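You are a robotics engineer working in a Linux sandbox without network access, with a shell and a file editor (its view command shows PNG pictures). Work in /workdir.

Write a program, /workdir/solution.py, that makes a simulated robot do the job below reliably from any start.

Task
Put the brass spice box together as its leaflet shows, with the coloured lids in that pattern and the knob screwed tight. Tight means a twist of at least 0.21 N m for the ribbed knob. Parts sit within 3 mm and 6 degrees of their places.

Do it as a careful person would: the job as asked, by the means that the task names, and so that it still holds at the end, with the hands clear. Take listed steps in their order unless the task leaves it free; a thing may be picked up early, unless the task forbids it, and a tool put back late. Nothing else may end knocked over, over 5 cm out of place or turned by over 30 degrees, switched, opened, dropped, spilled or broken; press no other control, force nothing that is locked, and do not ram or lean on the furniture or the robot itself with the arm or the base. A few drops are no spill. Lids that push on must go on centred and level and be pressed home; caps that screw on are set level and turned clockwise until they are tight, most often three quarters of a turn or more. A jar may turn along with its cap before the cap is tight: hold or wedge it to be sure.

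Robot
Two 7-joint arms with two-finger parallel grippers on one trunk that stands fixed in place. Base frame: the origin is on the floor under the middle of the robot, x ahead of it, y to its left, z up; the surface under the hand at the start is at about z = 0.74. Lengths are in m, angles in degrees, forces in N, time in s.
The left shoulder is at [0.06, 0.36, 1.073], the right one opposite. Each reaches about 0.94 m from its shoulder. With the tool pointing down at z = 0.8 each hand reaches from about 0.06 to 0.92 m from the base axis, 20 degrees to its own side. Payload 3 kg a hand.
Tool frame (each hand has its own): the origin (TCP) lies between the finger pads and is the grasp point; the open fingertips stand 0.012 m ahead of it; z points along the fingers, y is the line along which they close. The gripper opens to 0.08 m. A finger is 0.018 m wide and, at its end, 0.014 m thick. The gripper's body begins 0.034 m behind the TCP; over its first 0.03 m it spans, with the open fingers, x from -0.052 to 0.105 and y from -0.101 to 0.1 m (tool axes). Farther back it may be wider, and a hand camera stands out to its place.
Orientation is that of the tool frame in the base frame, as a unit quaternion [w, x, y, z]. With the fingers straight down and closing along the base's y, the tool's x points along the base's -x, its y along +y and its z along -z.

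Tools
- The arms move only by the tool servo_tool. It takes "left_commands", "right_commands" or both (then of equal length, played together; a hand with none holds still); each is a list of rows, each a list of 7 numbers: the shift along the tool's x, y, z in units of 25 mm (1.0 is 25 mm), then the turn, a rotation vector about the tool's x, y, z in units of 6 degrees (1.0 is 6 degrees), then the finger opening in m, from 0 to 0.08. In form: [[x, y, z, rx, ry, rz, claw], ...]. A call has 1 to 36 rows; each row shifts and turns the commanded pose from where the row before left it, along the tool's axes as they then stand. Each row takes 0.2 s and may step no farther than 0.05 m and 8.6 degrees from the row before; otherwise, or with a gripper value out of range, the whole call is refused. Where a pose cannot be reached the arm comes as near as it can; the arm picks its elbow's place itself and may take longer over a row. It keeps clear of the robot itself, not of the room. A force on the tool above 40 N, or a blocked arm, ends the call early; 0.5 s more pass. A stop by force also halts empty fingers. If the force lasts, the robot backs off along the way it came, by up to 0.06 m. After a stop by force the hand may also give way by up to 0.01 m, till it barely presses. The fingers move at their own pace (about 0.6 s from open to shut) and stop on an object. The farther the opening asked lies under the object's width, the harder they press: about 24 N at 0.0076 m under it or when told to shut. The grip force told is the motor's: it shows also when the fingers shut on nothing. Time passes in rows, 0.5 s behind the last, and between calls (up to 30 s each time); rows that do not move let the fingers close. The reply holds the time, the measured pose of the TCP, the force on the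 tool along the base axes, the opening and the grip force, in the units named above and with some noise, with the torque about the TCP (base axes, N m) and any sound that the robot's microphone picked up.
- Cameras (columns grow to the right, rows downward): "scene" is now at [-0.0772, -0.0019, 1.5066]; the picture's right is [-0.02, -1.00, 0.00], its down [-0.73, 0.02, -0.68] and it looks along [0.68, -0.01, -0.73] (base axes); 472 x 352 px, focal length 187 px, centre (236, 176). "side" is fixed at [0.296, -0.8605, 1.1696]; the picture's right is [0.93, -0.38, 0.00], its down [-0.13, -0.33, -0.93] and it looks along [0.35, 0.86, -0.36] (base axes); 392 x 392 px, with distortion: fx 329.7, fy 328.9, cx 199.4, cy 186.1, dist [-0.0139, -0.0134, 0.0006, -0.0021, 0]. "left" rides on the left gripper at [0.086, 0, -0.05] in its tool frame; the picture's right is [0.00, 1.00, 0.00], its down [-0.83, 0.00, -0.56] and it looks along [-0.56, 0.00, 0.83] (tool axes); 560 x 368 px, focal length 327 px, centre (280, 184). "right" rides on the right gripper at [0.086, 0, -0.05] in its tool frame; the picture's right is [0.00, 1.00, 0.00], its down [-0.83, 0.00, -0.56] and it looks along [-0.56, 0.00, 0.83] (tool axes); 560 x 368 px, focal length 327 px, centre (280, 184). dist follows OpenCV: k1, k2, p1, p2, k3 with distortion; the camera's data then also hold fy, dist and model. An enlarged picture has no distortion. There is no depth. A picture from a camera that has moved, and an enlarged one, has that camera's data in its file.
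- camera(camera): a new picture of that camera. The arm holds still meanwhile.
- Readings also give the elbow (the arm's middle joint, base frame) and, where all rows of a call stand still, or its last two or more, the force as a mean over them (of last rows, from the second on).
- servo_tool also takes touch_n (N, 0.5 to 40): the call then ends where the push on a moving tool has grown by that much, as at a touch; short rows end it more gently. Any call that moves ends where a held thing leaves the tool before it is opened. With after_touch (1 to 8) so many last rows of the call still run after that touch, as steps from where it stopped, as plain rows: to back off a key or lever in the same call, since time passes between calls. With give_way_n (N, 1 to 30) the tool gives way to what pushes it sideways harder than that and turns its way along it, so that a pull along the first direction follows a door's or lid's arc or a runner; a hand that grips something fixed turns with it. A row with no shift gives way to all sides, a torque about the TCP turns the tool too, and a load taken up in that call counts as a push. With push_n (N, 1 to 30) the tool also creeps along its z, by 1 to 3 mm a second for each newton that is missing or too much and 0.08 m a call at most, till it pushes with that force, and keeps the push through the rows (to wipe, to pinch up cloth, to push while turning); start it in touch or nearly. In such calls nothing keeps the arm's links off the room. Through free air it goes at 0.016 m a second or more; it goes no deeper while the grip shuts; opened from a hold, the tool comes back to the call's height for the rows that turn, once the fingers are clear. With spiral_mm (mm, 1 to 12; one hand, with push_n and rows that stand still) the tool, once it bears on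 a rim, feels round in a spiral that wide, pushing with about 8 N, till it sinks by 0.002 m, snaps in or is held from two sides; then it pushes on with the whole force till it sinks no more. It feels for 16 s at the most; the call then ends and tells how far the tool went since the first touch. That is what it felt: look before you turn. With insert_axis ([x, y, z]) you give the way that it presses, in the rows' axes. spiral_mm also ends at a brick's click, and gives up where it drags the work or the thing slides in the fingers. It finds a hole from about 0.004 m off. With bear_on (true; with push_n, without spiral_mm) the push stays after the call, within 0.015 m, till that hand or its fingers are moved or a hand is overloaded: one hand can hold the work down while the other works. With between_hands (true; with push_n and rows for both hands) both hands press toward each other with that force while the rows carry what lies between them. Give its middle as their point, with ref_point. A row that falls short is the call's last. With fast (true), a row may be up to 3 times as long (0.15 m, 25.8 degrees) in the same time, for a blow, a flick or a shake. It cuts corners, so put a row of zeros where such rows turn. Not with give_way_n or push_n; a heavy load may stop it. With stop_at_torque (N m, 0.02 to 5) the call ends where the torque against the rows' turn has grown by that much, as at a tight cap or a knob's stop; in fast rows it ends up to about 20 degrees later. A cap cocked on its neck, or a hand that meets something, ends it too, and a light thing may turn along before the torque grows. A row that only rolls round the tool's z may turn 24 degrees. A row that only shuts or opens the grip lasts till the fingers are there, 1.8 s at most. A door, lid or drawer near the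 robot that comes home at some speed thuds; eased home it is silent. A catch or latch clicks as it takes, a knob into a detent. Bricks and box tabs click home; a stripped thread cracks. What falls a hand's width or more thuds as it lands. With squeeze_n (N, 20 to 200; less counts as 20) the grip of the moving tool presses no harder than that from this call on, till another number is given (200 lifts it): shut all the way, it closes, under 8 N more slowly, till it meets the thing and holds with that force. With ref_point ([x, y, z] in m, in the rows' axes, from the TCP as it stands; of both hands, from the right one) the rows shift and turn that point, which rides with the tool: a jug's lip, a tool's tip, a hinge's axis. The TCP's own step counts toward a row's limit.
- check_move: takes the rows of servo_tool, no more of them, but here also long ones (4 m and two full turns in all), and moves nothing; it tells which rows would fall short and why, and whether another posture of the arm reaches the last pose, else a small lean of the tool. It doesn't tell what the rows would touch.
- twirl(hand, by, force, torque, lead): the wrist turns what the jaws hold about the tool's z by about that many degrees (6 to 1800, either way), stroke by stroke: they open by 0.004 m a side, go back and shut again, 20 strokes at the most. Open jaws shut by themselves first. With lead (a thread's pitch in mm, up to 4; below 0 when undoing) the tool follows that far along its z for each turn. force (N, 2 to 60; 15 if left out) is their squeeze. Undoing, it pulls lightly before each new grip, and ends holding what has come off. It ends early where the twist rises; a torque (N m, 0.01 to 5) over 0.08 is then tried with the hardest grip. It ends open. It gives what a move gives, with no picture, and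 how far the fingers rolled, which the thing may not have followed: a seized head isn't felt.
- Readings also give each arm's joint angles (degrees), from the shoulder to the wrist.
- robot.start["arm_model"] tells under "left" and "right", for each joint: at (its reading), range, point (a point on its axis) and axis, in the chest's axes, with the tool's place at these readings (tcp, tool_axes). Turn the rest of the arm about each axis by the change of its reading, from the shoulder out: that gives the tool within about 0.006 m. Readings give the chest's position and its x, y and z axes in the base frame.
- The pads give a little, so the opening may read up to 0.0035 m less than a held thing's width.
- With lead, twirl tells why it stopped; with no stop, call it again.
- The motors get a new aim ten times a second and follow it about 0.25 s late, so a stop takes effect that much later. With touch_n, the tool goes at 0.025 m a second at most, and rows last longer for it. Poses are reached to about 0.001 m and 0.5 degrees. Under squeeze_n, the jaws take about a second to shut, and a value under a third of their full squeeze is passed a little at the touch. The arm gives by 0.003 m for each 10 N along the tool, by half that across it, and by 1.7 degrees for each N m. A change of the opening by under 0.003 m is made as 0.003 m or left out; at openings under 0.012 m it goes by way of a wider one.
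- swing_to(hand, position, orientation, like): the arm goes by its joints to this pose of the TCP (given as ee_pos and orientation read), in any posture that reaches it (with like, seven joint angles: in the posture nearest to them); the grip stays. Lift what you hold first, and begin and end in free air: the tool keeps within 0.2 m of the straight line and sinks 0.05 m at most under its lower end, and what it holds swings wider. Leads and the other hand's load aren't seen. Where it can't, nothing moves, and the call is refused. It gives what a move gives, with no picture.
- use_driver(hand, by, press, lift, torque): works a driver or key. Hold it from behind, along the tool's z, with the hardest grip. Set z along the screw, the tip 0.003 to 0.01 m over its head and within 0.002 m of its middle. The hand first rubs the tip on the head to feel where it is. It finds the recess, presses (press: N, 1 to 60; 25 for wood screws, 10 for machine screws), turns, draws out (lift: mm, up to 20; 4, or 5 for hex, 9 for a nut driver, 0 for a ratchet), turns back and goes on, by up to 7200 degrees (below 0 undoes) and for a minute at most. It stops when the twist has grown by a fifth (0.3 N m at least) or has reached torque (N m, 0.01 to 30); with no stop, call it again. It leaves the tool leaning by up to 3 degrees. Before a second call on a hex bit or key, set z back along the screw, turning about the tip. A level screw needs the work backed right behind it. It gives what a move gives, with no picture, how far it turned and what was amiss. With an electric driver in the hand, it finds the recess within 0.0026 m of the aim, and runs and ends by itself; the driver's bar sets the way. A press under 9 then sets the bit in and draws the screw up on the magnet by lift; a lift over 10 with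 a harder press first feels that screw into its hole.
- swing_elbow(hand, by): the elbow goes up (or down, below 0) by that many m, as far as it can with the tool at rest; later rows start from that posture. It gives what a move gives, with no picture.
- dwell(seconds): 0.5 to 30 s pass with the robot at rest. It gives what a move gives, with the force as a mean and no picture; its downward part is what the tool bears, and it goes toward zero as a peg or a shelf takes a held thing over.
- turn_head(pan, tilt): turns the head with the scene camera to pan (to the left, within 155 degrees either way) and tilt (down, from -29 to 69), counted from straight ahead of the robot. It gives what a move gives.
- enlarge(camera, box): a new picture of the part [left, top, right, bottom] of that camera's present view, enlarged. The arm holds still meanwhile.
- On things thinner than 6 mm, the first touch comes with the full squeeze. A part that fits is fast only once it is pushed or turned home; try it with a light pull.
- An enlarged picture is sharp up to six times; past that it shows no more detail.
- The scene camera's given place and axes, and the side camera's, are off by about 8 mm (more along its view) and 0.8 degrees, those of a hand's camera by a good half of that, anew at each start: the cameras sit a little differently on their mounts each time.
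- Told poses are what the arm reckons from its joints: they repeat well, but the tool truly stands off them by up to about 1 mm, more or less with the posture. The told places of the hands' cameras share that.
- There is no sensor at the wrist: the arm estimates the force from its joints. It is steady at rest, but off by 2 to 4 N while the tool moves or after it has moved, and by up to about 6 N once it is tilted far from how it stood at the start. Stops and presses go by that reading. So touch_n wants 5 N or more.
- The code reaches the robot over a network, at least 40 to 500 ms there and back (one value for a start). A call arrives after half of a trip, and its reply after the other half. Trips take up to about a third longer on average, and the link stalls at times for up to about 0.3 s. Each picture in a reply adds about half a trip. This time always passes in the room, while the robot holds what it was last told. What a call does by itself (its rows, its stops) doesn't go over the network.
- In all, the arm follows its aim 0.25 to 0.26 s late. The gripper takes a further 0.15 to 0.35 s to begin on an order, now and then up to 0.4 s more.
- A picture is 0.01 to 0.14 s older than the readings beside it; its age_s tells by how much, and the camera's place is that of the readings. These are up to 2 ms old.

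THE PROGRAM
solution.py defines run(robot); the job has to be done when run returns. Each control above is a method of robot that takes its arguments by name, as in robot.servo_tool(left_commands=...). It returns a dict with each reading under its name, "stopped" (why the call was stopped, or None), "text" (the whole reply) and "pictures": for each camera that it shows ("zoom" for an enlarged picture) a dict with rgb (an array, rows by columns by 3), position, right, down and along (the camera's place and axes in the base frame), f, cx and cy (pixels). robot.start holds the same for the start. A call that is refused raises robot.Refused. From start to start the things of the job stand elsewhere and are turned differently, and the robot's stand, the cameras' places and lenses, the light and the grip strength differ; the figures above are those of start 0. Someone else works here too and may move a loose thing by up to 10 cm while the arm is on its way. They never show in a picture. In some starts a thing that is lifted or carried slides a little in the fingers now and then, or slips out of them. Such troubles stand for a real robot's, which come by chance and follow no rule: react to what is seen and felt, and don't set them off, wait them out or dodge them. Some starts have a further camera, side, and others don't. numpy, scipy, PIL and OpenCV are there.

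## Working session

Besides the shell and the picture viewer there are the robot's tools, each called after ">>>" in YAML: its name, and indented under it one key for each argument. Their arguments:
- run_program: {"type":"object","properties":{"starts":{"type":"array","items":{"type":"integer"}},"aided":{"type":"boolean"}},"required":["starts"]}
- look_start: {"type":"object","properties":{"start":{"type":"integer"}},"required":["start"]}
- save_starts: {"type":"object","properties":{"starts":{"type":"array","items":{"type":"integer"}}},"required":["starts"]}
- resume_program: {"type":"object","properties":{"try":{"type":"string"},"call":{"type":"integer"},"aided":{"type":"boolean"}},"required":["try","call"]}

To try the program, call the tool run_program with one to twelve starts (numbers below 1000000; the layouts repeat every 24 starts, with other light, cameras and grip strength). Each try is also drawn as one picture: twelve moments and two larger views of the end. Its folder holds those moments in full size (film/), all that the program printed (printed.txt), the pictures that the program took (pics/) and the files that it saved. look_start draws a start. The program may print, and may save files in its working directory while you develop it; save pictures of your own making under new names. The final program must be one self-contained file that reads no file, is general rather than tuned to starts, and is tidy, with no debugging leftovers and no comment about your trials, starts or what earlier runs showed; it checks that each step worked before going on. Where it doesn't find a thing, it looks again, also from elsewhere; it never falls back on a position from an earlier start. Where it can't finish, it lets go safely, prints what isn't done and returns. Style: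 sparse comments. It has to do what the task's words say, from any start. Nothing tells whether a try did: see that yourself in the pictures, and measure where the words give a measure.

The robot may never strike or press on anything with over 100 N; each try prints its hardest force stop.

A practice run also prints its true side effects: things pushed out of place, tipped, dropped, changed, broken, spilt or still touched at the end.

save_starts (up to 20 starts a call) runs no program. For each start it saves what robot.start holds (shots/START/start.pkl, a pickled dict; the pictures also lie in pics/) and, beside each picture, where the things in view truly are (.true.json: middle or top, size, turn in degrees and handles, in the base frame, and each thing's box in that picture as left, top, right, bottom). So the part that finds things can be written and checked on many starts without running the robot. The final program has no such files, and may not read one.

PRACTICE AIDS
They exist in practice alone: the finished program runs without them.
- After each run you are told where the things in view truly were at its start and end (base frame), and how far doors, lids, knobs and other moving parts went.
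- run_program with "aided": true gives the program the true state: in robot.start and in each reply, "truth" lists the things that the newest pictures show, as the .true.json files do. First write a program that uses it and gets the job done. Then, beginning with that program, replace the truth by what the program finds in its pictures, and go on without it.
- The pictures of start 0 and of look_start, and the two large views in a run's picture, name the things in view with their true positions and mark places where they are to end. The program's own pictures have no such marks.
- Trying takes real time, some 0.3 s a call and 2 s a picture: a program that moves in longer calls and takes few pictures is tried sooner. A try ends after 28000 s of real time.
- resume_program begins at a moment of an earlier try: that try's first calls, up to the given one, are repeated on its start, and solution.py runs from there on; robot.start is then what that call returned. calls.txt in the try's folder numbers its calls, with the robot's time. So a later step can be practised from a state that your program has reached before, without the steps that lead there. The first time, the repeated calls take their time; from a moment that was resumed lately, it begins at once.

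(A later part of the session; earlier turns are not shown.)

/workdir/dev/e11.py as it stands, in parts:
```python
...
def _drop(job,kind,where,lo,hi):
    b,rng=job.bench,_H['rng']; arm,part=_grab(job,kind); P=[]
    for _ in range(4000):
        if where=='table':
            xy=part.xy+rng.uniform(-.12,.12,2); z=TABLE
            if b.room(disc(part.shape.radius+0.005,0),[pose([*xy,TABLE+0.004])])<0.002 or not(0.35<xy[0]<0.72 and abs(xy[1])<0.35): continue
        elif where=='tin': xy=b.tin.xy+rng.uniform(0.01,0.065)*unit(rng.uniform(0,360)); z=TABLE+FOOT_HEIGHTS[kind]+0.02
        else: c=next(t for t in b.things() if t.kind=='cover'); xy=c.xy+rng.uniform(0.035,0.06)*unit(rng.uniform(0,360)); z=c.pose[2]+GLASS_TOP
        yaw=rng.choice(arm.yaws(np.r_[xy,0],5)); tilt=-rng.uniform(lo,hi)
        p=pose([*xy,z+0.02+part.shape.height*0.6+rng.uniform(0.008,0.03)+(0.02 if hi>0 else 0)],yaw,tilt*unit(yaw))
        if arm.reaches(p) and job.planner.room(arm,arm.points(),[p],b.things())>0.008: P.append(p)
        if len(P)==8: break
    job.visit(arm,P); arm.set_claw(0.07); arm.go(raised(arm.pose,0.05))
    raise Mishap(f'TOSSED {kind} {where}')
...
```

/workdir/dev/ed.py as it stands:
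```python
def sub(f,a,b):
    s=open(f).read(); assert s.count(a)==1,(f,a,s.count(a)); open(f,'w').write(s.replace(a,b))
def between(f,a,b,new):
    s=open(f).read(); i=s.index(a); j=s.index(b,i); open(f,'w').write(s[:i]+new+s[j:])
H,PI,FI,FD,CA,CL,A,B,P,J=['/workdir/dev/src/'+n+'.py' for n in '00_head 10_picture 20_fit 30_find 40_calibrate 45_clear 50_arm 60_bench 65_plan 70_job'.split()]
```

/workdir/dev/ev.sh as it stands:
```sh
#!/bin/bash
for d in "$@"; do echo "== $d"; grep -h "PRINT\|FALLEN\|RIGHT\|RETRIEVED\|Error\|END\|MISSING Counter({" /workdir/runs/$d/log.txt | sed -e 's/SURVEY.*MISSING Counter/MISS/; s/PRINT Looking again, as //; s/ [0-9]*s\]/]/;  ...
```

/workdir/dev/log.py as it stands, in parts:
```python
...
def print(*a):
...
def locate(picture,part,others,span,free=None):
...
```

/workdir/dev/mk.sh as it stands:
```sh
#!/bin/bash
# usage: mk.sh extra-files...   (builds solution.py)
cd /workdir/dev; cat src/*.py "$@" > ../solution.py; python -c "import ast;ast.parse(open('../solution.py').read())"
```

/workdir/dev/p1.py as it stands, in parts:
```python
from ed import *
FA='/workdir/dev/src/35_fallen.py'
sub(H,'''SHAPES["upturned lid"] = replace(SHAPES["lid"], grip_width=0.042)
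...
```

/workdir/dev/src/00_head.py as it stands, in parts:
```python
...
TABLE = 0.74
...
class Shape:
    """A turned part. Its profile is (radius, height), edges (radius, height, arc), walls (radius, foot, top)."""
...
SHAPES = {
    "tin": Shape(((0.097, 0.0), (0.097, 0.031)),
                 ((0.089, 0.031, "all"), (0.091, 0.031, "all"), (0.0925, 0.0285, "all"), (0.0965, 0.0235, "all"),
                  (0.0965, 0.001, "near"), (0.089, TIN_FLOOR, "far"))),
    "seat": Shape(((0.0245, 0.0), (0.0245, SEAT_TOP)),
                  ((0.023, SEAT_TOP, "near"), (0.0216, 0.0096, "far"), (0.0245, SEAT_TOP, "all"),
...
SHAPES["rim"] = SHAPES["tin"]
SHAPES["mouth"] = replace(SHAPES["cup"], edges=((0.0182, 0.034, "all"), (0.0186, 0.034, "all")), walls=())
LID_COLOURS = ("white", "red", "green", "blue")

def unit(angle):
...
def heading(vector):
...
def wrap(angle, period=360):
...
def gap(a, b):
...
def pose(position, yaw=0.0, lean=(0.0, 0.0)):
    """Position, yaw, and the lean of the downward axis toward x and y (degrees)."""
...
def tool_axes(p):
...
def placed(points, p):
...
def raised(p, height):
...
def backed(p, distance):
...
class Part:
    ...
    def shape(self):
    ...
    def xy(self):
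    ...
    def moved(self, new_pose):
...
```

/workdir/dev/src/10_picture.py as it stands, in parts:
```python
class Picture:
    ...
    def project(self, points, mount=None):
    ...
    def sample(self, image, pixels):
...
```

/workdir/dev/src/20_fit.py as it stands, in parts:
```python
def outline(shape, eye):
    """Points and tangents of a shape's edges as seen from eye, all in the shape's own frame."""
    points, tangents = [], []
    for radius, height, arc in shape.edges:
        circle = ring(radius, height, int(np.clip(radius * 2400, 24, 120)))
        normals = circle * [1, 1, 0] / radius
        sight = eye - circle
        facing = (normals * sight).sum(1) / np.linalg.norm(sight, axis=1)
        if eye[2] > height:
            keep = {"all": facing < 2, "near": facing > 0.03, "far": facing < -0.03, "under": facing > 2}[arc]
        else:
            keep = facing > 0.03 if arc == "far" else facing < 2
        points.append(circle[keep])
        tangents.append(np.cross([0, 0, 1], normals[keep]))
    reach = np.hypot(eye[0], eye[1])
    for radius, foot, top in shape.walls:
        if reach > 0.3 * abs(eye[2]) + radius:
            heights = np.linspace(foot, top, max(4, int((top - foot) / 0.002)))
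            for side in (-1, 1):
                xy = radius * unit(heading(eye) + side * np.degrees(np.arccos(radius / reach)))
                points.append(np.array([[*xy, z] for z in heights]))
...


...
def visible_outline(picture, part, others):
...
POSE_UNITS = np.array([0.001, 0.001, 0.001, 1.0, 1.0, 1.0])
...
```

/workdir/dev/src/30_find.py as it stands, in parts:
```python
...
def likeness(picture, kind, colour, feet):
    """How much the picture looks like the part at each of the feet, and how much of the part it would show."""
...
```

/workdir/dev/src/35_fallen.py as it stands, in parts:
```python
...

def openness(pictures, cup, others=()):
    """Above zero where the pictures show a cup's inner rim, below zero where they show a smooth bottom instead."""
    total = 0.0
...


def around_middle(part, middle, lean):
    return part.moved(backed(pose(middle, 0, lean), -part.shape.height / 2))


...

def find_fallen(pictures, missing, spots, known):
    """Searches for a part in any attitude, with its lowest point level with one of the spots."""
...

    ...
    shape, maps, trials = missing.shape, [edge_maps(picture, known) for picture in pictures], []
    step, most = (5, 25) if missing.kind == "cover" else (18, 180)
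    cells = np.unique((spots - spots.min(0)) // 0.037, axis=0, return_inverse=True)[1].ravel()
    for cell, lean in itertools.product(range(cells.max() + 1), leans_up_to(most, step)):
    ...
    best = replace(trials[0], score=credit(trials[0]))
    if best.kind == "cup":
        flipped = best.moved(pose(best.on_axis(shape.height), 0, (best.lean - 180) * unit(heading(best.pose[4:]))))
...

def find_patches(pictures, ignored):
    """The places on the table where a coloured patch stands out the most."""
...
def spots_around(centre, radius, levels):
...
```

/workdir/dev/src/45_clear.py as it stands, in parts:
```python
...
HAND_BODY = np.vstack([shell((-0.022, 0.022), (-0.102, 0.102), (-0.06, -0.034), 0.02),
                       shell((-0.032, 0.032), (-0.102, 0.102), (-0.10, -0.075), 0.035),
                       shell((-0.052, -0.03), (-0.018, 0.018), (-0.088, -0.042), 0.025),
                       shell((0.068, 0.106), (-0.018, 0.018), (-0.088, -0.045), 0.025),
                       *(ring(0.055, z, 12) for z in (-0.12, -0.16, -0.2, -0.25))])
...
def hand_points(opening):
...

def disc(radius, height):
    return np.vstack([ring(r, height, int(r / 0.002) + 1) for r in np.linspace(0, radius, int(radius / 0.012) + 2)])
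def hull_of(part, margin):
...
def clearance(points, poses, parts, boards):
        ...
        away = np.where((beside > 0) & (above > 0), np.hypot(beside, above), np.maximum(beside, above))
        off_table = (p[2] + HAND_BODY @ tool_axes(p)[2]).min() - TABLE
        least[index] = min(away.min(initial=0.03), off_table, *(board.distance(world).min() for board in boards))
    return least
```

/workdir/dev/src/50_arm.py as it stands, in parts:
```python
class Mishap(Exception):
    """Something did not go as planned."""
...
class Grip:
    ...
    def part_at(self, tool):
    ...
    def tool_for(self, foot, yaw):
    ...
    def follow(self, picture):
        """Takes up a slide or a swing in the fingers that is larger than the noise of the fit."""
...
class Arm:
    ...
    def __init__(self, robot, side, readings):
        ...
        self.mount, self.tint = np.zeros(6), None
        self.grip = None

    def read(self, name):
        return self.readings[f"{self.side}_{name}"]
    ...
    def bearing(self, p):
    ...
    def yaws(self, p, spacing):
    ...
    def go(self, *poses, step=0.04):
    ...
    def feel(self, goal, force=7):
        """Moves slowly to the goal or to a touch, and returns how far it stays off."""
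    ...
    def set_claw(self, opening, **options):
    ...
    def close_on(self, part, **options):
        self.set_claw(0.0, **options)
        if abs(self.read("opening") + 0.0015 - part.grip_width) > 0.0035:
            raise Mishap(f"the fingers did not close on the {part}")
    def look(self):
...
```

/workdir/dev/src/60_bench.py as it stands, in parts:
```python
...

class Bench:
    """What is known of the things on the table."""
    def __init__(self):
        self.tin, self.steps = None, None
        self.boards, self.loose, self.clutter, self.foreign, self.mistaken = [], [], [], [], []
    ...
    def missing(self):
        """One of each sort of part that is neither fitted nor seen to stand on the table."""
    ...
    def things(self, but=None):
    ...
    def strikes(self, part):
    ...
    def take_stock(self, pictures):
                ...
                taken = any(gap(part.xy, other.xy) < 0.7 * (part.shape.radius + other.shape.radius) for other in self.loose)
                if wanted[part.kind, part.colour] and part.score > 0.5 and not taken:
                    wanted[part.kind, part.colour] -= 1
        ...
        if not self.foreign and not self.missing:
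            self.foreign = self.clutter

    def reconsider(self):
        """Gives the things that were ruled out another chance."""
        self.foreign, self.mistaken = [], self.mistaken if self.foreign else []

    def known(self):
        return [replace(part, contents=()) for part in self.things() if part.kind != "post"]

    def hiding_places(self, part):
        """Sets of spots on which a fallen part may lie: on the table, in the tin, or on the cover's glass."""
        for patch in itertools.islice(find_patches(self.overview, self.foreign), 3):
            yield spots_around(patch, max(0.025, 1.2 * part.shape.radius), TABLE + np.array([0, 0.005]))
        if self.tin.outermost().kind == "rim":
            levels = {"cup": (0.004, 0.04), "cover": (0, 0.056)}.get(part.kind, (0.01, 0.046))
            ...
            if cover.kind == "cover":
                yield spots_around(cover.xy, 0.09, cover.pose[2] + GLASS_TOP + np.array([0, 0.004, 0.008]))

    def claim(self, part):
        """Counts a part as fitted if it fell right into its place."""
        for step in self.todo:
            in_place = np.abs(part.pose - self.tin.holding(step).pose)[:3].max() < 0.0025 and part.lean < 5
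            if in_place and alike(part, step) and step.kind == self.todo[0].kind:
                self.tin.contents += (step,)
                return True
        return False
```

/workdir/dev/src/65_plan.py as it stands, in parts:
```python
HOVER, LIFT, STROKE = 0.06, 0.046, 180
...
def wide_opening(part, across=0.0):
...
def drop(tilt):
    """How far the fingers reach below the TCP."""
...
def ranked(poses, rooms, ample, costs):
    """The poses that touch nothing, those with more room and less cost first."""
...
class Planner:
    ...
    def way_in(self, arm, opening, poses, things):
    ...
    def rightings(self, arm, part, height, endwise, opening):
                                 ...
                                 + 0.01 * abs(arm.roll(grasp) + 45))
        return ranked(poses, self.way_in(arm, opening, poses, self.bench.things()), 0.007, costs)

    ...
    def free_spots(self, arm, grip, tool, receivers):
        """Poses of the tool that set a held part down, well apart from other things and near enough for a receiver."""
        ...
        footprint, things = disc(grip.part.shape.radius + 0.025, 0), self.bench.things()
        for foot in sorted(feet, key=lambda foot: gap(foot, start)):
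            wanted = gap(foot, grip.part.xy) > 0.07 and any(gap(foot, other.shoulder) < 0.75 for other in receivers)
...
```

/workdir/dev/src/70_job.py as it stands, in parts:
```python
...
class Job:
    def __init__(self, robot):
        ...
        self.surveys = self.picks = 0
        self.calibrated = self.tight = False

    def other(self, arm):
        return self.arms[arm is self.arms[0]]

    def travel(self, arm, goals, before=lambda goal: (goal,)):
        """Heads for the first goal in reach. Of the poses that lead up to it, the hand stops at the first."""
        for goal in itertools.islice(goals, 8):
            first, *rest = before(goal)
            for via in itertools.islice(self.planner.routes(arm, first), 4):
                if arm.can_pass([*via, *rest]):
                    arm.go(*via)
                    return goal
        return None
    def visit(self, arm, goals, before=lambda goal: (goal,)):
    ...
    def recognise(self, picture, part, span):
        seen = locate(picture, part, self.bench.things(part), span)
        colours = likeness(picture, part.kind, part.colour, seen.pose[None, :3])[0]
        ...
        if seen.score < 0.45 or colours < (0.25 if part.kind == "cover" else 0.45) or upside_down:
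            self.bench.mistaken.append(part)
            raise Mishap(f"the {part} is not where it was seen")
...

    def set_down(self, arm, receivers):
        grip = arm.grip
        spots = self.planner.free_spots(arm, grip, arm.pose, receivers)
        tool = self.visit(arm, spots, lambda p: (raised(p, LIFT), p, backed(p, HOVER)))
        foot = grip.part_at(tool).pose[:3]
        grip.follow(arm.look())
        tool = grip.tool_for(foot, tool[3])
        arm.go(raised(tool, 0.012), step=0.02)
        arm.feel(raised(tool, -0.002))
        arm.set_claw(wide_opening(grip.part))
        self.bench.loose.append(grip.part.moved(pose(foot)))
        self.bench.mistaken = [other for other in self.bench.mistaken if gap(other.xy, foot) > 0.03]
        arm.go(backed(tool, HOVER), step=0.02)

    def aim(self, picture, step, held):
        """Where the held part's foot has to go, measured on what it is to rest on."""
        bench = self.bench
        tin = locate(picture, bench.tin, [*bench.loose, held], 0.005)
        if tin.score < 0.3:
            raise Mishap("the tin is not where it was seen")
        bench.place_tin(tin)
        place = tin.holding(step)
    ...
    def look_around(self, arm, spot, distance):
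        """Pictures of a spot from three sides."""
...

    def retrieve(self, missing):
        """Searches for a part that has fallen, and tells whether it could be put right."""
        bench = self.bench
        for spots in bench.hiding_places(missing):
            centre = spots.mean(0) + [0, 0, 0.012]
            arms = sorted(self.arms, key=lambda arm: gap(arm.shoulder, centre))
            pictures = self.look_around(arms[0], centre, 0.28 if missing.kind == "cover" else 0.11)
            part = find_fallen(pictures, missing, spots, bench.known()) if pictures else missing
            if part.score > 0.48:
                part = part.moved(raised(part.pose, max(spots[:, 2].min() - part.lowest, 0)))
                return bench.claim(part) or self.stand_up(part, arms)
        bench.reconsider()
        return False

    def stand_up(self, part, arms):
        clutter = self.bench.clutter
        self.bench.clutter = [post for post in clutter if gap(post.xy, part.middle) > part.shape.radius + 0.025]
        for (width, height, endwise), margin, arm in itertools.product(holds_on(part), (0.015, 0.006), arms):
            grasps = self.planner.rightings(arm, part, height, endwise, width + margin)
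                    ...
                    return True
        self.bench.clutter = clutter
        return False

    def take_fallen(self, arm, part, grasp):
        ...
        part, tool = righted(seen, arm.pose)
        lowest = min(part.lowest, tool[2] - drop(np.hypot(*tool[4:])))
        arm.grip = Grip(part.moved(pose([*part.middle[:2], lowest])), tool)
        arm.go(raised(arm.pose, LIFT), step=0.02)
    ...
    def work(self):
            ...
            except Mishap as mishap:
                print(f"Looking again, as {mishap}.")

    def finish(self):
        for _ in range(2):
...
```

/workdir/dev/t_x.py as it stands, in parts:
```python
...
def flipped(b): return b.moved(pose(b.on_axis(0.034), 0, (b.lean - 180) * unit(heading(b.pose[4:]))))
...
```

```bash
cd /workdir/dev; python - <<'E'
from ed import *
FA='/workdir/dev/src/35_fallen.py'
sub(H,'''SHAPES["mouth"] = replace(SHAPES["cup"], edges=((0.0182, 0.034, "all"), (0.0186, 0.034, "all")), walls=())
''','''SHAPES["band"] = Shape(SHAPES["cup"].profile, tuple((0.021, z / 1000, "front") for z in range(19, 30)))
''')
between(FI,'        if eye[2] > height:','        points.append(circle[keep])','''        everywhere = np.ones(len(circle), bool)
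        from_above = {"all": everywhere, "near": facing > 0.03, "far": facing < -0.03, "under": ~everywhere}
        from_below = {"all": everywhere, "near": everywhere, "far": facing > 0.03, "under": everywhere}
        keep = facing > 0.35 if arc == "front" else (from_above if eye[2] > height else from_below)[arc]
''')
between(FA,'def openness','def around_middle','')
sub(FA,'def find_fallen(','''def flipped(part):
    return around_middle(part, part.middle, (part.lean - 180) * unit(heading(part.pose[4:])))


def engraving(pictures, cup, others):
    """How strongly the pictures show fine dark lines on the band next to a cup's mouth."""
    lines = []
    for picture in pictures:
        points, _ = visible_outline(picture, replace(cup, kind="band"), others)
        dark = cv2.morphologyEx(np.log(picture.rgb.sum(2) + 30), cv2.MORPH_BLACKHAT, np.ones((5, 5)))
        lines.extend(picture.sample(dark, picture.project(placed(points, cup.pose))))
    return sum(lines) / (len(lines) + 10)


def is_reversed(pictures, part, others):
    return part.kind == "cup" and engraving(pictures, flipped(part), others) > engraving(pictures, part, others) + 0.01


def find_fallen(''')
between(FA,'    if best.kind == "cup":','def find_patches','''    return flipped(best) if is_reversed(pictures, best, known) else best


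''')
between(J,'        seen = locate(picture, part, self.bench.things(part), span)','            self.bench.mistaken.append','''        others = self.bench.things(part)
        seen = locate(picture, part, others, span)
        colours = likeness(picture, part.kind, part.colour, seen.pose[None, :3])[0]
        if seen.score < 0.45 or colours < (0.25 if part.kind == "cover" else 0.45) or is_reversed([picture], seen, others):
''')
# shunned goals
sub(J,'''        self.calibrated = self.tight = False
''','''        self.calibrated = self.tight = False
        self.goal, self.shunned = None, []
''')
sub(J,'''        """Heads for the first goal in reach. Of the poses that lead up to it, the hand stops at the first."""
        for goal in itertools.islice(goals, 8):
''','''        """Heads for the first goal in reach. Of the poses that lead up to it, the hand stops at the first."""
        for goal in sorted(itertools.islice(goals, 40 if self.shunned else 8), key=self.mishaps_at)[:8]:
''')
sub(J,'''                    arm.go(*via)
''','''                    self.goal = goal
                    arm.go(*via)
''')
sub(J,'''    def travel(''','''    def mishaps_at(self, goal):
        return sum(np.linalg.norm((goal - other) / POSE_UNITS) < 35 for other in self.shunned)

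    def travel(''')
sub(J,'''                print(f"Looking again, as {mishap}.")
''','''                print(f"Looking again, as {mishap}.")
                self.shunned += [self.goal] * (self.goal is not None)
''')
sub(J,'''        arm.go(raised(tool, 0.012), step=0.02)
        arm.feel(raised(tool, -0.002))
''','''        if arm.feel(raised(tool, -0.002)) > 0.014:
            raise Mishap(f"something is in the way of the {grip.part}")
''')
between(J,'    def retrieve','    def stand_up','''    def retrieve(self, missing):
        """Searches for a part that was not seen standing, and tells whether it had to be moved."""
        bench = self.bench
        for spots in bench.hiding_places(missing):
            centre = spots.mean(0) + [0, 0, 0.012]
            arms = sorted(self.arms, key=lambda arm: gap(arm.shoulder, centre))
            distance = 0.3 if missing.kind == "cover" else 0.085 + np.ptp(spots[:, 0]) / 2
            pictures = self.look_around(arms[0], centre, distance)
            part = find_fallen(pictures, missing, spots, bench.known()) if pictures else missing
            if part.score > 0.48:
                part = part.moved(raised(part.pose, max(spots[:, 2].min() - part.lowest, 0)))
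                return not bench.claim(part) and self.stand_up(part, arms)
        bench.reconsider()
        return False

''')
between(J,'''        clutter = self.bench.clutter
''','        for (width, height','')
sub(J,'''        self.bench.clutter = clutter
''','')
sub(P,'''        return ranked(poses, self.way_in(arm, opening, poses, self.bench.things()), 0.007, costs)''','''        things = [thing for thing in self.bench.things() if not is_shadow(thing, part)]
        return ranked(poses, self.way_in(arm, opening, poses, things), 0.007, costs)''')
between(B,'    def claim(','\n\n\n' if False else '        for step in self.todo:\n            in_place','''    def claim(self, part):
        """Takes note of a part that stands on the table after all, or that fell right into its place."""
        if part.lean < 5 and part.pose[2] < TABLE + 0.003 and not self.strikes(part):
            self.loose.append(part.moved(pose([*part.xy, TABLE])))
            self.clutter = [post for post in self.clutter if not is_shadow(post, part)]
            return True
''')
sub(B,'''class Bench:''','''def is_shadow(thing, part):
    """Whether a thing is just a post that stands for this part."""
    return thing.kind == "post" and gap(thing.xy, part.middle) < part.shape.radius + 0.025


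class Bench:''')
# spots among the kit's own things
sub(B,'''            self.foreign = self.clutter
''','''            self.foreign = self.clutter
        if self.ground is None:
            feet = np.vstack([hull_of(part, 0.02)[:, :2] for part in (self.tin, *self.loose)])
            self.ground = cv2.convexHull(feet.astype(np.float32))

    def off_ground(self, xy):
        """How far a place lies outside the stretch of table on which the kit was laid out."""
        return max(0.0, -cv2.pointPolygonTest(self.ground, (float(xy[0]), float(xy[1])), True))
''')
sub(B,'self.tin, self.steps = None, None','self.tin = self.steps = self.ground = None')
sub(P,'key=lambda foot: gap(foot, start)):','key=lambda foot: gap(foot, start) + 6 * self.bench.off_ground(shifted_out(foot))):'.replace('shifted_out(foot)','foot'))
E
sed -i 's/hull_of(part, 0.02)\[:, :2\]/hull_of(part, -0.01)[:, :2]/' src/60_bench.py
cat > sc1.py <<'E'
def SCEN(rng): return [(0,'lid','table',90,110),(0,'knob','table',75,100),(0,'cup','table',70,95),(0,'washer','table',75,95),(0,'knob','glass',60,95),(0,'washer','glass',0,30),(3,'cup','tin',35,65)],True
E
python - <<'E'
from ed import *
f='/workdir/dev/e11.py'
sub(f,"yaw=rng.choice(arm.yaws(np.r_[xy,0],5)); tilt=-rng.uniform(lo,hi)","yaw=rng.choice(arm.yaws(np.r_[xy,0],5)); tilt=-rng.uniform(lo,hi)\n        if tilt<-55 and not 55<abs(wrap(yaw-arm.bearing(xy)))<110: continue")
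E
./mk.sh log.py e11.py sc1.py; python t_f3.py 0 | grep "start3\|start2 "
```

```text
022_start3 cup s0.82 lean 75 32s spice cup 74 [-0. -0.  0.]
```

>>> run_program:
  starts: [1,3,12]
  aided: true

```text
start 1: the program ran to its end; ended at 756 s after 297 calls; force stops 0; side effects: none; picture: runs/023_start1/film.png
truly, at the start (base frame, m): round spice tin middle [0.465, -0.033, 0.755], turned 3.0 degrees; spice cup middle [0.547, -0.19, 0.757], turned 11.0 degrees; spice cup middle [0.633, -0.175, 0.757], turned 171.0 degrees; spice cup middle [0.713, -0.38, 0.757], turned -117.0 degrees; spice cup middle [0.68, -0.239, 0.757], turned -89.0 degrees; spice cup middle [0.383, -0.194, 0.757], turned 161.0 degrees; spice cup middle [0.357, -0.299, 0.757], turned 8.0 degrees; spice cup middle [0.862, -0.303, 0.757], turned 6.0 degrees; white cup lid middle [0.744, -0.185, 0.75], turned 78.0 degrees; red cup lid middle [0.534, -0.315, 0.75], turned 133.0 degrees; green cup lid middle [0.754, -0.257, 0.75], turned 125.0 degrees; blue cup lid middle [0.75, -0.08, 0.75], turned 10.0 degrees; red cup lid middle [0.816, -0.407, 0.75], turned 69.0 degrees; green cup lid middle [0.614, -0.357, 0.75], turned 42.0 degrees; blue cup lid middle [0.67, -0.04, 0.75], turned 13.0 degrees; glazed cover middle [0.595, 0.197, 0.773], turned -86.0 degrees
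truly, at the end (base frame, m): round spice tin middle [0.465, -0.033, 0.755], turned 3.0 degrees; spice cup middle [0.588, -0.211, 0.757], turned -49.0 degrees; spice cup middle [0.633, -0.175, 0.757], turned 171.0 degrees; spice cup middle [0.713, -0.38, 0.757], turned -117.0 degrees; spice cup middle [0.68, -0.239, 0.757], turned -89.0 degrees; spice cup middle [0.383, -0.194, 0.757], turned 161.0 degrees; spice cup middle [0.357, -0.299, 0.757], turned 8.0 degrees; spice cup middle [0.862, -0.303, 0.757], turned 6.0 degrees; white cup lid middle [0.744, -0.185, 0.75], turned 78.0 degrees; red cup lid middle [0.534, -0.315, 0.75], turned 133.0 degrees; green cup lid middle [0.754, -0.257, 0.75], turned 125.0 degrees; blue cup lid middle [0.75, -0.08, 0.75], turned 10.0 degrees; red cup lid middle [0.816, -0.407, 0.75], turned 69.0 degrees; green cup lid middle [0.614, -0.357, 0.75], turned 42.0 degrees; blue cup lid middle [0.6, -0.099, 0.75], turned 13.0 degrees; glazed cover middle [0.595, 0.197, 0.773], turned -86.0 degrees

start 3: the program ran to its end; ended at 675 s after 484 calls; force stops 0; side effects: none; picture: runs/023_start3/film.png
truly, at the start (base frame, m): round spice tin middle [0.569, 0.053, 0.755], turned -97.0 degrees; spice cup middle [0.402, -0.315, 0.757], turned 99.0 degrees; spice cup middle [0.739, -0.079, 0.757], turned -46.0 degrees; spice cup middle [0.531, -0.213, 0.757], turned -103.0 degrees; spice cup middle [0.439, -0.131, 0.757], turned -123.0 degrees; spice cup middle [0.699, -0.243, 0.757], turned -167.0 degrees; spice cup middle [0.349, -0.214, 0.757], turned -110.0 degrees; spice cup middle [0.849, -0.229, 0.757], turned 49.0 degrees; white cup lid middle [0.684, -0.176, 0.75], turned 7.0 degrees; red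 cup lid middle [0.612, -0.135, 0.75], turned 115.0 degrees; green cup lid middle [0.75, -0.153, 0.75], turned -170.0 degrees; blue cup lid middle [0.742, 0.014, 0.75], turned -98.0 degrees; red cup lid middle [0.873, -0.319, 0.75], turned -157.0 degrees; green cup lid middle [0.798, -0.307, 0.75], turned -9.0 degrees; blue cup lid middle [0.561, -0.282, 0.75], turned 76.0 degrees; glazed cover middle [0.577, 0.291, 0.773], turned -85.0 degrees
truly, at the end (base frame, m): round spice tin middle [0.569, 0.053, 0.755], turned -97.0 degrees; spice cup middle [0.562, -0.003, 0.761], turned 140.0 degrees; spice cup middle [0.7, -0.105, 0.757], turned -164.0 degrees; spice cup middle [0.531, -0.213, 0.757], turned -103.0 degrees; spice cup middle [0.614, 0.019, 0.761], turned -35.0 degrees; spice cup middle [0.699, -0.243, 0.757], turned -167.0 degrees; spice cup middle [0.569, 0.053, 0.761], turned -83.0 degrees; spice cup middle [0.849, -0.229, 0.757], turned 49.0 degrees; white cup lid middle [0.684, -0.176, 0.75], turned 7.0 degrees; red cup lid middle [0.612, -0.135, 0.75], turned 115.0 degrees; green cup lid middle [0.75, -0.153, 0.75], turned -170.0 degrees; blue cup lid middle [0.694, 0.05, 0.75], turned -104.0 degrees; red cup lid middle [0.873, -0.319, 0.75], turned -157.0 degrees; green cup lid middle [0.798, -0.307, 0.75], turned -9.0 degrees; blue cup lid middle [0.561, -0.282, 0.75], turned 76.0 degrees; glazed cover middle [0.577, 0.291, 0.773], turned -85.0 degrees

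start 12: the program ran to its end; ended at 1091 s after 642 calls; force stops 0; side effects: none; picture: runs/023_start12/film.png
truly, at the start (base frame, m): round spice tin middle [0.607, 0.0, 0.755], turned -90.0 degrees; spice cup middle [0.763, -0.164, 0.757], turned 52.0 degrees; spice cup middle [0.328, -0.149, 0.757], turned 168.0 degrees; spice cup middle [0.511, -0.21, 0.757], turned -125.0 degrees; spice cup middle [0.408, -0.379, 0.757], turned 72.0 degrees; spice cup middle [0.643, -0.242, 0.757], turned -52.0 degrees; spice cup middle [0.642, -0.326, 0.757], turned 76.0 degrees; spice cup middle [0.44, -0.11, 0.757], turned -171.0 degrees; white cup lid middle [0.758, -0.04, 0.75], turned 144.0 degrees; red cup lid middle [0.425, -0.006, 0.75], turned 14.0 degrees; green cup lid middle [0.712, -0.26, 0.75], turned -2.0 degrees; blue cup lid middle [0.77, 0.045, 0.75], turned -168.0 degrees; red cup lid middle [0.735, -0.342, 0.75], turned 56.0 degrees; green cup lid middle [0.838, -0.352, 0.75], turned 79.0 degrees; blue cup lid middle [0.674, -0.161, 0.75], turned 177.0 degrees; glazed cover middle [0.603, 0.239, 0.773], turned -88.0 degrees
truly, at the end (base frame, m): round spice tin middle [0.607, 0.0, 0.755], turned -90.0 degrees; spice cup middle [0.763, -0.164, 0.757], turned 52.0 degrees; spice cup middle [0.607, 0.001, 0.761], turned 178.0 degrees; spice cup middle [0.656, -0.028, 0.761], turned 179.0 degrees; spice cup middle [0.608, -0.056, 0.761], turned 155.0 degrees; spice cup middle [0.643, -0.242, 0.757], turned -52.0 degrees; spice cup middle [0.642, -0.326, 0.757], turned 76.0 degrees; spice cup middle [0.545, -0.119, 0.757], turned -1.0 degrees; white cup lid middle [0.6, -0.16, 0.75], turned 144.0 degrees; red cup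 lid middle [0.425, -0.006, 0.75], turned 14.0 degrees; green cup lid middle [0.712, -0.26, 0.75], turned -2.0 degrees; blue cup lid middle [0.77, 0.045, 0.75], turned -168.0 degrees; red cup lid middle [0.735, -0.342, 0.75], turned 56.0 degrees; green cup lid middle [0.838, -0.352, 0.75], turned 79.0 degrees; blue cup lid middle [0.674, -0.161, 0.75], turned 177.0 degrees; glazed cover middle [0.603, 0.239, 0.773], turned -88.0 degrees
```

```bash
cd /workdir/dev; W=140 ./ev.sh 023_start1 023_start3 023_start12 | grep -v "Not done\|END\|MISS"
```

```text
== 023_start1
[66] the right hand finds no clear way.
[117] TOSSED knob table.
[162] TOSSED cup table.
[205] TOSSED washer table.
[238] F orange washer n3 at [0.701 0.084 0.743] -> 0.6984 0.0816 0.7552 lean 90 score 0.85 cpu 5 T[glazed cover 0 [ 104. -112.  -18.]]
[241] RIGHT left w0.0332 (0.6991 0.0850 0.7566 -103.6 -3.3 -13.6) resid 26
[248] the left hand finds no clear way.
   x40
== 023_start3
[62] the blue lid is not where it was seen.
[104] TOSSED knob table.
[147] TOSSED cup table.
[188] the left arm fell short: stopped in row 17 (left hand): the arm was blocked (forearm on something outside); the commanded pose is now 
[224] the knob is not where it was seen.
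[265] TOSSED washer glass.
[300] F orange washer n3 at [ 0.514 -0.571  0.743] -> 0.5293 -0.5680 0.7458 lean 17 score 0.00 cpu 6 T[spice cup 0 [ 126. -253.   -8.]]
[311] F orange washer n3 at [0.484 0.506 0.743] -> 0.4870 0.5008 0.7397 lean 19 score 0.00 cpu 6 T[glazed cover 0 [-91. 210. -30.]]
[320] F orange washer n3 at [0.471 0.558 0.743] -> 0.4810 0.5446 0.7481 lean 5 score 0.00 cpu 5 T[glazed cover 0 [-96. 254. -21.]]
[329] F orange washer n3 at [0.568 0.053 0.766] -> 0.5046 -0.0044 0.7823 lean 8 score 0.00 cpu 18 T[round spice tin 0 [-65. -57.  31.]]
[338] F orange washer n3 at [0.574 0.29  0.783] -> 0.5851 0.2437 0.7787 lean 1 score 0.94 cpu 14 T[glazed cover 0 [  8. -47.   9.]]
[341] RIGHT left w0.0332 (0.5851 0.2436 0.7926 -56.5 0.0 -0.0) resid 1
[354] RETRIEVED orange washer True
[458] the cup is not where it was seen.
== 023_start12
[66] the right hand finds no clear way.
[106] F orange washer n3 at [0.849 0.311 0.743] -> 0.8528 0.3136 0.7411 lean 0 score 0.90 cpu 4 T[glazed cover 0 [250.  75. -28.]]
[106] RETRIEVED orange washer False
[110] the knob is not where it was seen.
[150] TOSSED cup table.
[183] F orange washer n3 at [0.855 0.309 0.743] -> 0.8529 0.3137 0.7408 lean 0 score 0.87 cpu 4 T[glazed cover 0 [250.  75. -29.]]
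[183] RETRIEVED orange washer False
[198] the left hand finds no clear way.
[248] TOSSED knob glass.
[281] F knob n3 at [0.481 0.476 0.743] -> 0.4685 0.4655 0.7727 lean 103 score 0.23 cpu 6 T[glazed cover 0 [-121.  225.   -3.]]
[292] F knob n3 at [ 0.607 -0.002  0.766] -> 0.6184 0.0964 0.7582 lean 101 score 0.43 cpu 18 T[round spice tin 0 [ 9. 83.  1.]]
[303] F knob n3 at [0.604 0.236 0.783] -> 0.6413 0.2382 0.8072 lean 181 score 0.66 cpu 15 T[glazed cover 0 [38. -1. 20.]]
[306] RIGHT left w0.031 (0.6409 0.2383 0.7962 -43.8 20.2 -19.4) resid 101
[319] RETRIEVED knob True
[352] F orange washer n3 at [0.7   0.34  0.743] -> 0.7000 0.3399 0.7473 lean 180 score 0.89 cpu 7 T[glazed cover 0 [ 97. 101. -29.]]
[355] RIGHT left w0.0332 (0.7000 0.3399 0.7572 -81.8 4.0 -27.7) resid 102
[359] the fingers met something beside the fallen orange washer.
[400] TOSSED washer glass.
[433] F orange washer n3 at [0.472 0.47  0.743] -> 0.4889 0.4573 0.7388 lean 5 score 0.00 cpu 6 T[glazed cover 0 [-114.  218.  -31.]]
[444] F orange washer n3 at [ 0.607 -0.     0.766] -> 0.5501 -0.0734 0.7854 lean 16 score 0.00 cpu 17 T[spice cup 180 [ 4. 46. 32.]]
[455] F orange washer n3 at [0.604 0.236 0.783] -> 0.5591 0.2034 0.7790 lean 0 score 0.91 cpu 16 T[glazed cover 0 [-44. -36.   9.]]
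[458] RIGHT left w0.0332 (0.5592 0.2034 0.7929 -61.4 0.0 -0.0) resid 0
[471] RETRIEVED orange washer True
[536] the cup slipped out of the fingers.
[616] the cup is not where it was seen.
```

```bash
cd /workdir/dev; python - <<'E'
from ed import *
FA='/workdir/dev/src/35_fallen.py'
sub(FA,'''    step, most = (5, 25) if missing.kind == "cover" else (18, 180)
''','''    step, most = {"cover": (5, 25), "washer": (18, 90)}.get(missing.kind, (18, 180))
''')
sub(FA,'''    return flipped(best) if is_reversed(pictures, best, known) else best''','''    return flipped(best) if best.lean > most or is_reversed(pictures, best, known) else best''')
sub(J,'''        lowest = min(part.lowest, tool[2] - drop(np.hypot(*tool[4:])))
''','''        heights = tool[2] + np.vstack([hand_points(0.0), HAND_BODY]) @ tool_axes(tool)[2]
        lowest = min(part.lowest, heights.min(), heights[-len(HAND_BODY):].min() - 0.007)
''')
sub(J,'''        heights = tool[2] + np.vstack([hand_points(0.0), HAND_BODY]) @ tool_axes(tool)[2]
        lowest = min(part.lowest, heights.min(), heights[-len(HAND_BODY):].min() - 0.007)
''','''        lowest = min(part.lowest, tool[2] - drop(np.hypot(*tool[4:])), underside(tool) - 0.007)
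''')
sub(CL,'''def disc(radius''','''def underside(p):
    """The height of the lowest point of the hand's body."""
    return p[2] + (HAND_BODY @ tool_axes(p)[2]).min()


def disc(radius''')
sub(CL,'''        off_table = (p[2] + HAND_BODY @ tool_axes(p)[2]).min() - TABLE
        least[index] = min(away.min(initial=0.03), off_table, *(''','''        least[index] = min(away.min(initial=0.03), underside(p) - TABLE, *(''')
between(J,'    def set_down','    def aim','''    def set_down(self, arm, receivers):
        """Stands the held part on a free spot, or else puts it back."""
        grip, bench = arm.grip, self.bench
        spots = self.planner.free_spots(arm, grip, arm.pose, receivers)
        tool = self.travel(arm, spots, lambda p: (raised(p, LIFT), p, backed(p, HOVER)))
        if tool is None:
            self.let_go(arm, self.visit(arm, [arm.gripped_at], lambda p: (raised(p, LIFT),)))
            raise Mishap(f"there is no room to put the {grip.part} down")
        foot = grip.part_at(tool).pose[:3]
        grip.follow(arm.look())
        self.let_go(arm, grip.tool_for(foot, tool[3]))
        bench.loose.append(grip.part.moved(pose(foot)))
        bench.mistaken = [other for other in bench.mistaken if gap(other.xy, foot) > 0.03]

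    def let_go(self, arm, tool):
        if arm.feel(raised(tool, -0.002)) > 0.014:
            raise Mishap(f"something is in the way of the {arm.grip.part}")
        arm.set_claw(min(arm.gripped_from, wide_opening(arm.grip.part)))
        arm.go(backed(tool, HOVER), step=0.02)

''')
sub(A,'''        self.grip = None

    def read''','''        self.grip = self.gripped_at = self.gripped_from = None

    def read''')
sub(A,'''        self.set_claw(0.0, **options)
''','''        self.gripped_at, self.gripped_from = self.pose, self.claw
        self.set_claw(0.0, **options)
''')
between(B,'        for patch in itertools.islice','        if self.tin.outermost','''        def on_table(patches):
            return (spots_around(patch, max(0.025, 1.2 * part.shape.radius), [TABLE, TABLE + 0.005]) for patch in patches)

        patches = list(itertools.islice(find_patches(self.overview, self.foreign), 6))
        yield from on_table(patch for patch in patches if self.off_ground(patch) < 0.06)
''')
sub(B,'''np.array([0, 0.004, 0.008]))
''','''np.array([0, 0.004, 0.008]))
        yield from on_table(patch for patch in patches if self.off_ground(patch) >= 0.06)
''')
sub(J,'part.score > 0.48','part.score > 0.5')
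f='/workdir/dev/e11.py'
sub(f,"        if tilt<-55 and not 55<abs(wrap(yaw-arm.bearing(xy)))<110: continue\n","")
sub(f,"rng.uniform(0.008,0.03)+(0.02 if hi>0 else 0)],yaw,tilt*unit(yaw))\n","rng.uniform(0.008,0.03 if hi<66 else 0.16)+(0.02 if hi>0 else 0)],yaw,tilt*unit(yaw))\n        if tilt<-52 and backed(p,0.207)[2]<TABLE+0.16: continue\n")
sub(f,"rng.uniform(0.01,0.065)*unit","rng.uniform(0.01,0.065 if kind!='cover' else 0.04)*unit")
sub(f,"z+0.02+part.shape.height*0.6+","z+0.02+(part.shape.height*0.6 if kind!='cover' else 0.02)+")
E
cat > sc1.py <<'E'
def SCEN(rng): return [(1,'cup','table',70,95),(4,'cup','tin',35,65),(7,'lid','table',80,115),(8,'lid','table',80,115),(9,'lid','tin',0,60),(12,'lid','tin',70,110),(14,'cover','tin',0,0),(15,'washer',rng.choice(['table','glass']),70,95),(16,'knob','table',70,100),(16,'knob','glass',40,65)],False
E
./mk.sh log.py e11.py sc1.py
```

```text
(no output)
```

>>> run_program:
  starts: [1,2,3,12]
  aided: true

```text
start 1: the program ran to its end; ended at 415 s after 399 calls; force stops 0; side effects: none; picture: runs/024_start1/film.png
truly, at the start (base frame, m): round spice tin middle [0.465, -0.033, 0.755], turned 3.0 degrees; spice cup middle [0.547, -0.19, 0.757], turned 11.0 degrees; spice cup middle [0.633, -0.175, 0.757], turned 171.0 degrees; spice cup middle [0.713, -0.38, 0.757], turned -117.0 degrees; spice cup middle [0.68, -0.239, 0.757], turned -89.0 degrees; spice cup middle [0.383, -0.194, 0.757], turned 161.0 degrees; spice cup middle [0.357, -0.299, 0.757], turned 8.0 degrees; spice cup middle [0.862, -0.303, 0.757], turned 6.0 degrees; white cup lid middle [0.744, -0.185, 0.75], turned 78.0 degrees; red cup lid middle [0.534, -0.315, 0.75], turned 133.0 degrees; green cup lid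 middle [0.754, -0.257, 0.75], turned 125.0 degrees; blue cup lid middle [0.75, -0.08, 0.75], turned 10.0 degrees; red cup lid middle [0.816, -0.407, 0.75], turned 69.0 degrees; green cup lid middle [0.614, -0.357, 0.75], turned 42.0 degrees; blue cup lid middle [0.67, -0.04, 0.75], turned 13.0 degrees; glazed cover middle [0.595, 0.197, 0.773], turned -86.0 degrees
truly, at the end (base frame, m): round spice tin middle [0.465, -0.033, 0.755], turned 3.0 degrees; spice cup middle [0.381, -0.161, 0.757], turned 136.0 degrees; spice cup middle [0.633, -0.175, 0.757], turned 171.0 degrees; spice cup middle [0.713, -0.38, 0.757], turned -117.0 degrees; spice cup middle [0.68, -0.239, 0.757], turned -89.0 degrees; spice cup middle [0.44, -0.083, 0.761], turned -159.0 degrees; spice cup middle [0.465, -0.034, 0.761], turned 51.0 degrees; spice cup middle [0.862, -0.303, 0.757], turned 6.0 degrees; white cup lid middle [0.744, -0.185, 0.75], turned 78.0 degrees; red cup lid middle [0.534, -0.315, 0.75], turned 133.0 degrees; green cup lid middle [0.754, -0.257, 0.75], turned 125.0 degrees; blue cup lid middle [0.75, -0.08, 0.75], turned 10.0 degrees; red cup lid middle [0.816, -0.407, 0.75], turned 69.0 degrees; green cup lid middle [0.614, -0.357, 0.75], turned 42.0 degrees; blue cup lid middle [0.67, -0.04, 0.75], turned 13.0 degrees; glazed cover middle [0.595, 0.197, 0.773], turned -86.0 degrees

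start 2: the program ran to its end; ended at 3102 s after 1866 calls; force stops 0; side effects: none; picture: runs/024_start2/film.png
truly, at the start (base frame, m): round spice tin middle [0.607, 0.1, 0.755], turned -90.0 degrees; spice cup middle [0.465, -0.032, 0.757], turned 80.0 degrees; spice cup middle [0.642, -0.077, 0.757], turned -115.0 degrees; spice cup middle [0.578, -0.23, 0.757], turned 91.0 degrees; spice cup middle [0.67, -0.25, 0.757], turned -140.0 degrees; spice cup middle [0.44, -0.2, 0.757], turned 147.0 degrees; spice cup middle [0.463, -0.277, 0.757], turned 53.0 degrees; spice cup middle [0.335, 0.002, 0.757], turned 99.0 degrees; white cup lid middle [0.751, 0.204, 0.75], turned -22.0 degrees; red cup lid middle [0.638, -0.165, 0.75], turned -117.0 degrees; green cup lid middle [0.772, 0.015, 0.75], turned 8.0 degrees; blue cup lid middle [0.443, 0.063, 0.75], turned 39.0 degrees; red cup lid middle [0.755, -0.122, 0.75], turned -76.0 degrees; green cup lid middle [0.778, -0.224, 0.75], turned -124.0 degrees; blue cup lid middle [0.74, -0.055, 0.75], turned -102.0 degrees; glazed cover middle [0.632, 0.346, 0.773], turned -89.0 degrees
truly, at the end (base frame, m): round spice tin middle [0.607, 0.1, 0.755], turned -90.0 degrees; spice cup middle [0.656, 0.128, 0.761], turned 60.0 degrees; spice cup middle [0.558, 0.128, 0.761], turned 164.0 degrees; spice cup middle [0.608, 0.156, 0.761], turned 144.0 degrees; spice cup middle [0.558, 0.073, 0.761], turned 23.0 degrees; spice cup middle [0.607, 0.1, 0.761], turned 180.0 degrees; spice cup middle [0.607, 0.045, 0.761], turned 131.0 degrees; spice cup middle [0.655, 0.073, 0.761], turned 161.0 degrees; white cup lid middle [0.607, 0.099, 0.782], turned -50.0 degrees; red cup lid middle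 [0.607, 0.045, 0.782], turned -84.0 degrees; green cup lid middle [0.566, 0.162, 0.765], turned 0.0 degrees; blue cup lid middle [0.656, 0.127, 0.782], turned -39.0 degrees; red cup lid middle [0.608, 0.157, 0.782], turned -30.0 degrees; green cup lid middle [0.655, 0.073, 0.782], turned -84.0 degrees; blue cup lid middle [0.736, -0.052, 0.75], turned -97.0 degrees; glazed cover middle [0.632, 0.346, 0.773], turned -89.0 degrees

start 3: the program ran to its end; ended at 2337 s after 1711 calls; force stops 0; side effects: none; picture: runs/024_start3/film.png
truly, at the start (base frame, m): round spice tin middle [0.569, 0.053, 0.755], turned -97.0 degrees; spice cup middle [0.402, -0.315, 0.757], turned 99.0 degrees; spice cup middle [0.739, -0.079, 0.757], turned -46.0 degrees; spice cup middle [0.531, -0.213, 0.757], turned -103.0 degrees; spice cup middle [0.439, -0.131, 0.757], turned -123.0 degrees; spice cup middle [0.699, -0.243, 0.757], turned -167.0 degrees; spice cup middle [0.349, -0.214, 0.757], turned -110.0 degrees; spice cup middle [0.849, -0.229, 0.757], turned 49.0 degrees; white cup lid middle [0.684, -0.176, 0.75], turned 7.0 degrees; red cup lid middle [0.612, -0.135, 0.75], turned 115.0 degrees; green cup lid middle [0.75, -0.153, 0.75], turned -170.0 degrees; blue cup lid middle [0.742, 0.014, 0.75], turned -98.0 degrees; red cup lid middle [0.873, -0.319, 0.75], turned -157.0 degrees; green cup lid middle [0.798, -0.307, 0.75], turned -9.0 degrees; blue cup lid middle [0.561, -0.282, 0.75], turned 76.0 degrees; glazed cover middle [0.577, 0.291, 0.773], turned -85.0 degrees
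truly, at the end (base frame, m): round spice tin middle [0.569, 0.053, 0.755], turned -97.0 degrees; spice cup middle [0.563, -0.003, 0.761], turned 142.0 degrees; spice cup middle [0.523, 0.086, 0.761], turned 44.0 degrees; spice cup middle [0.62, 0.075, 0.761], turned -107.0 degrees; spice cup middle [0.614, 0.019, 0.761], turned -34.0 degrees; spice cup middle [0.575, 0.109, 0.761], turned -115.0 degrees; spice cup middle [0.568, 0.053, 0.761], turned -84.0 degrees; spice cup middle [0.517, 0.03, 0.761], turned -152.0 degrees; white cup lid middle [0.568, 0.053, 0.782], turned 95.0 degrees; red cup lid middle [0.563, -0.003, 0.782], turned 160.0 degrees; green cup lid middle [0.615, 0.019, 0.782], turned -137.0 degrees; blue cup lid middle [0.62, 0.074, 0.782], turned -73.0 degrees; red cup lid middle [0.574, 0.109, 0.782], turned 99.0 degrees; green cup lid middle [0.523, 0.087, 0.782], turned 60.0 degrees; blue cup lid middle [0.517, 0.03, 0.782], turned 103.0 degrees; glazed cover middle [0.569, 0.053, 0.795], turned -136.0 degrees

start 12: the program ran to its end; ended at 896 s after 661 calls; force stops 0; side effects: none; picture: runs/024_start12/film.png
truly, at the start (base frame, m): round spice tin middle [0.607, 0.0, 0.755], turned -90.0 degrees; spice cup middle [0.763, -0.164, 0.757], turned 52.0 degrees; spice cup middle [0.328, -0.149, 0.757], turned 168.0 degrees; spice cup middle [0.511, -0.21, 0.757], turned -125.0 degrees; spice cup middle [0.408, -0.379, 0.757], turned 72.0 degrees; spice cup middle [0.643, -0.242, 0.757], turned -52.0 degrees; spice cup middle [0.642, -0.326, 0.757], turned 76.0 degrees; spice cup middle [0.44, -0.11, 0.757], turned -171.0 degrees; white cup lid middle [0.758, -0.04, 0.75], turned 144.0 degrees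; red cup lid middle [0.425, -0.006, 0.75], turned 14.0 degrees; green cup lid middle [0.712, -0.26, 0.75], turned -2.0 degrees; blue cup lid middle [0.77, 0.045, 0.75], turned -168.0 degrees; red cup lid middle [0.735, -0.342, 0.75], turned 56.0 degrees; green cup lid middle [0.838, -0.352, 0.75], turned 79.0 degrees; blue cup lid middle [0.674, -0.161, 0.75], turned 177.0 degrees; glazed cover middle [0.603, 0.239, 0.773], turned -88.0 degrees
truly, at the end (base frame, m): round spice tin middle [0.607, 0.0, 0.755], turned -90.0 degrees; spice cup middle [0.763, -0.164, 0.757], turned 52.0 degrees; spice cup middle [0.607, 0.0, 0.761], turned 180.0 degrees; spice cup middle [0.655, -0.028, 0.761], turned 176.0 degrees; spice cup middle [0.607, -0.056, 0.761], turned 120.0 degrees; spice cup middle [0.643, -0.242, 0.757], turned -52.0 degrees; spice cup middle [0.642, -0.326, 0.757], turned 76.0 degrees; spice cup middle [0.361, -0.141, 0.757], turned 124.0 degrees; white cup lid middle [0.758, -0.04, 0.75], turned 144.0 degrees; red cup lid middle [0.425, -0.006, 0.75], turned 14.0 degrees; green cup lid middle [0.712, -0.26, 0.75], turned -2.0 degrees; blue cup lid middle [0.77, 0.045, 0.75], turned -168.0 degrees; red cup lid middle [0.735, -0.342, 0.75], turned 56.0 degrees; green cup lid middle [0.838, -0.352, 0.75], turned 79.0 degrees; blue cup lid middle [0.674, -0.161, 0.75], turned 177.0 degrees; glazed cover middle [0.603, 0.239, 0.773], turned -88.0 degrees
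```

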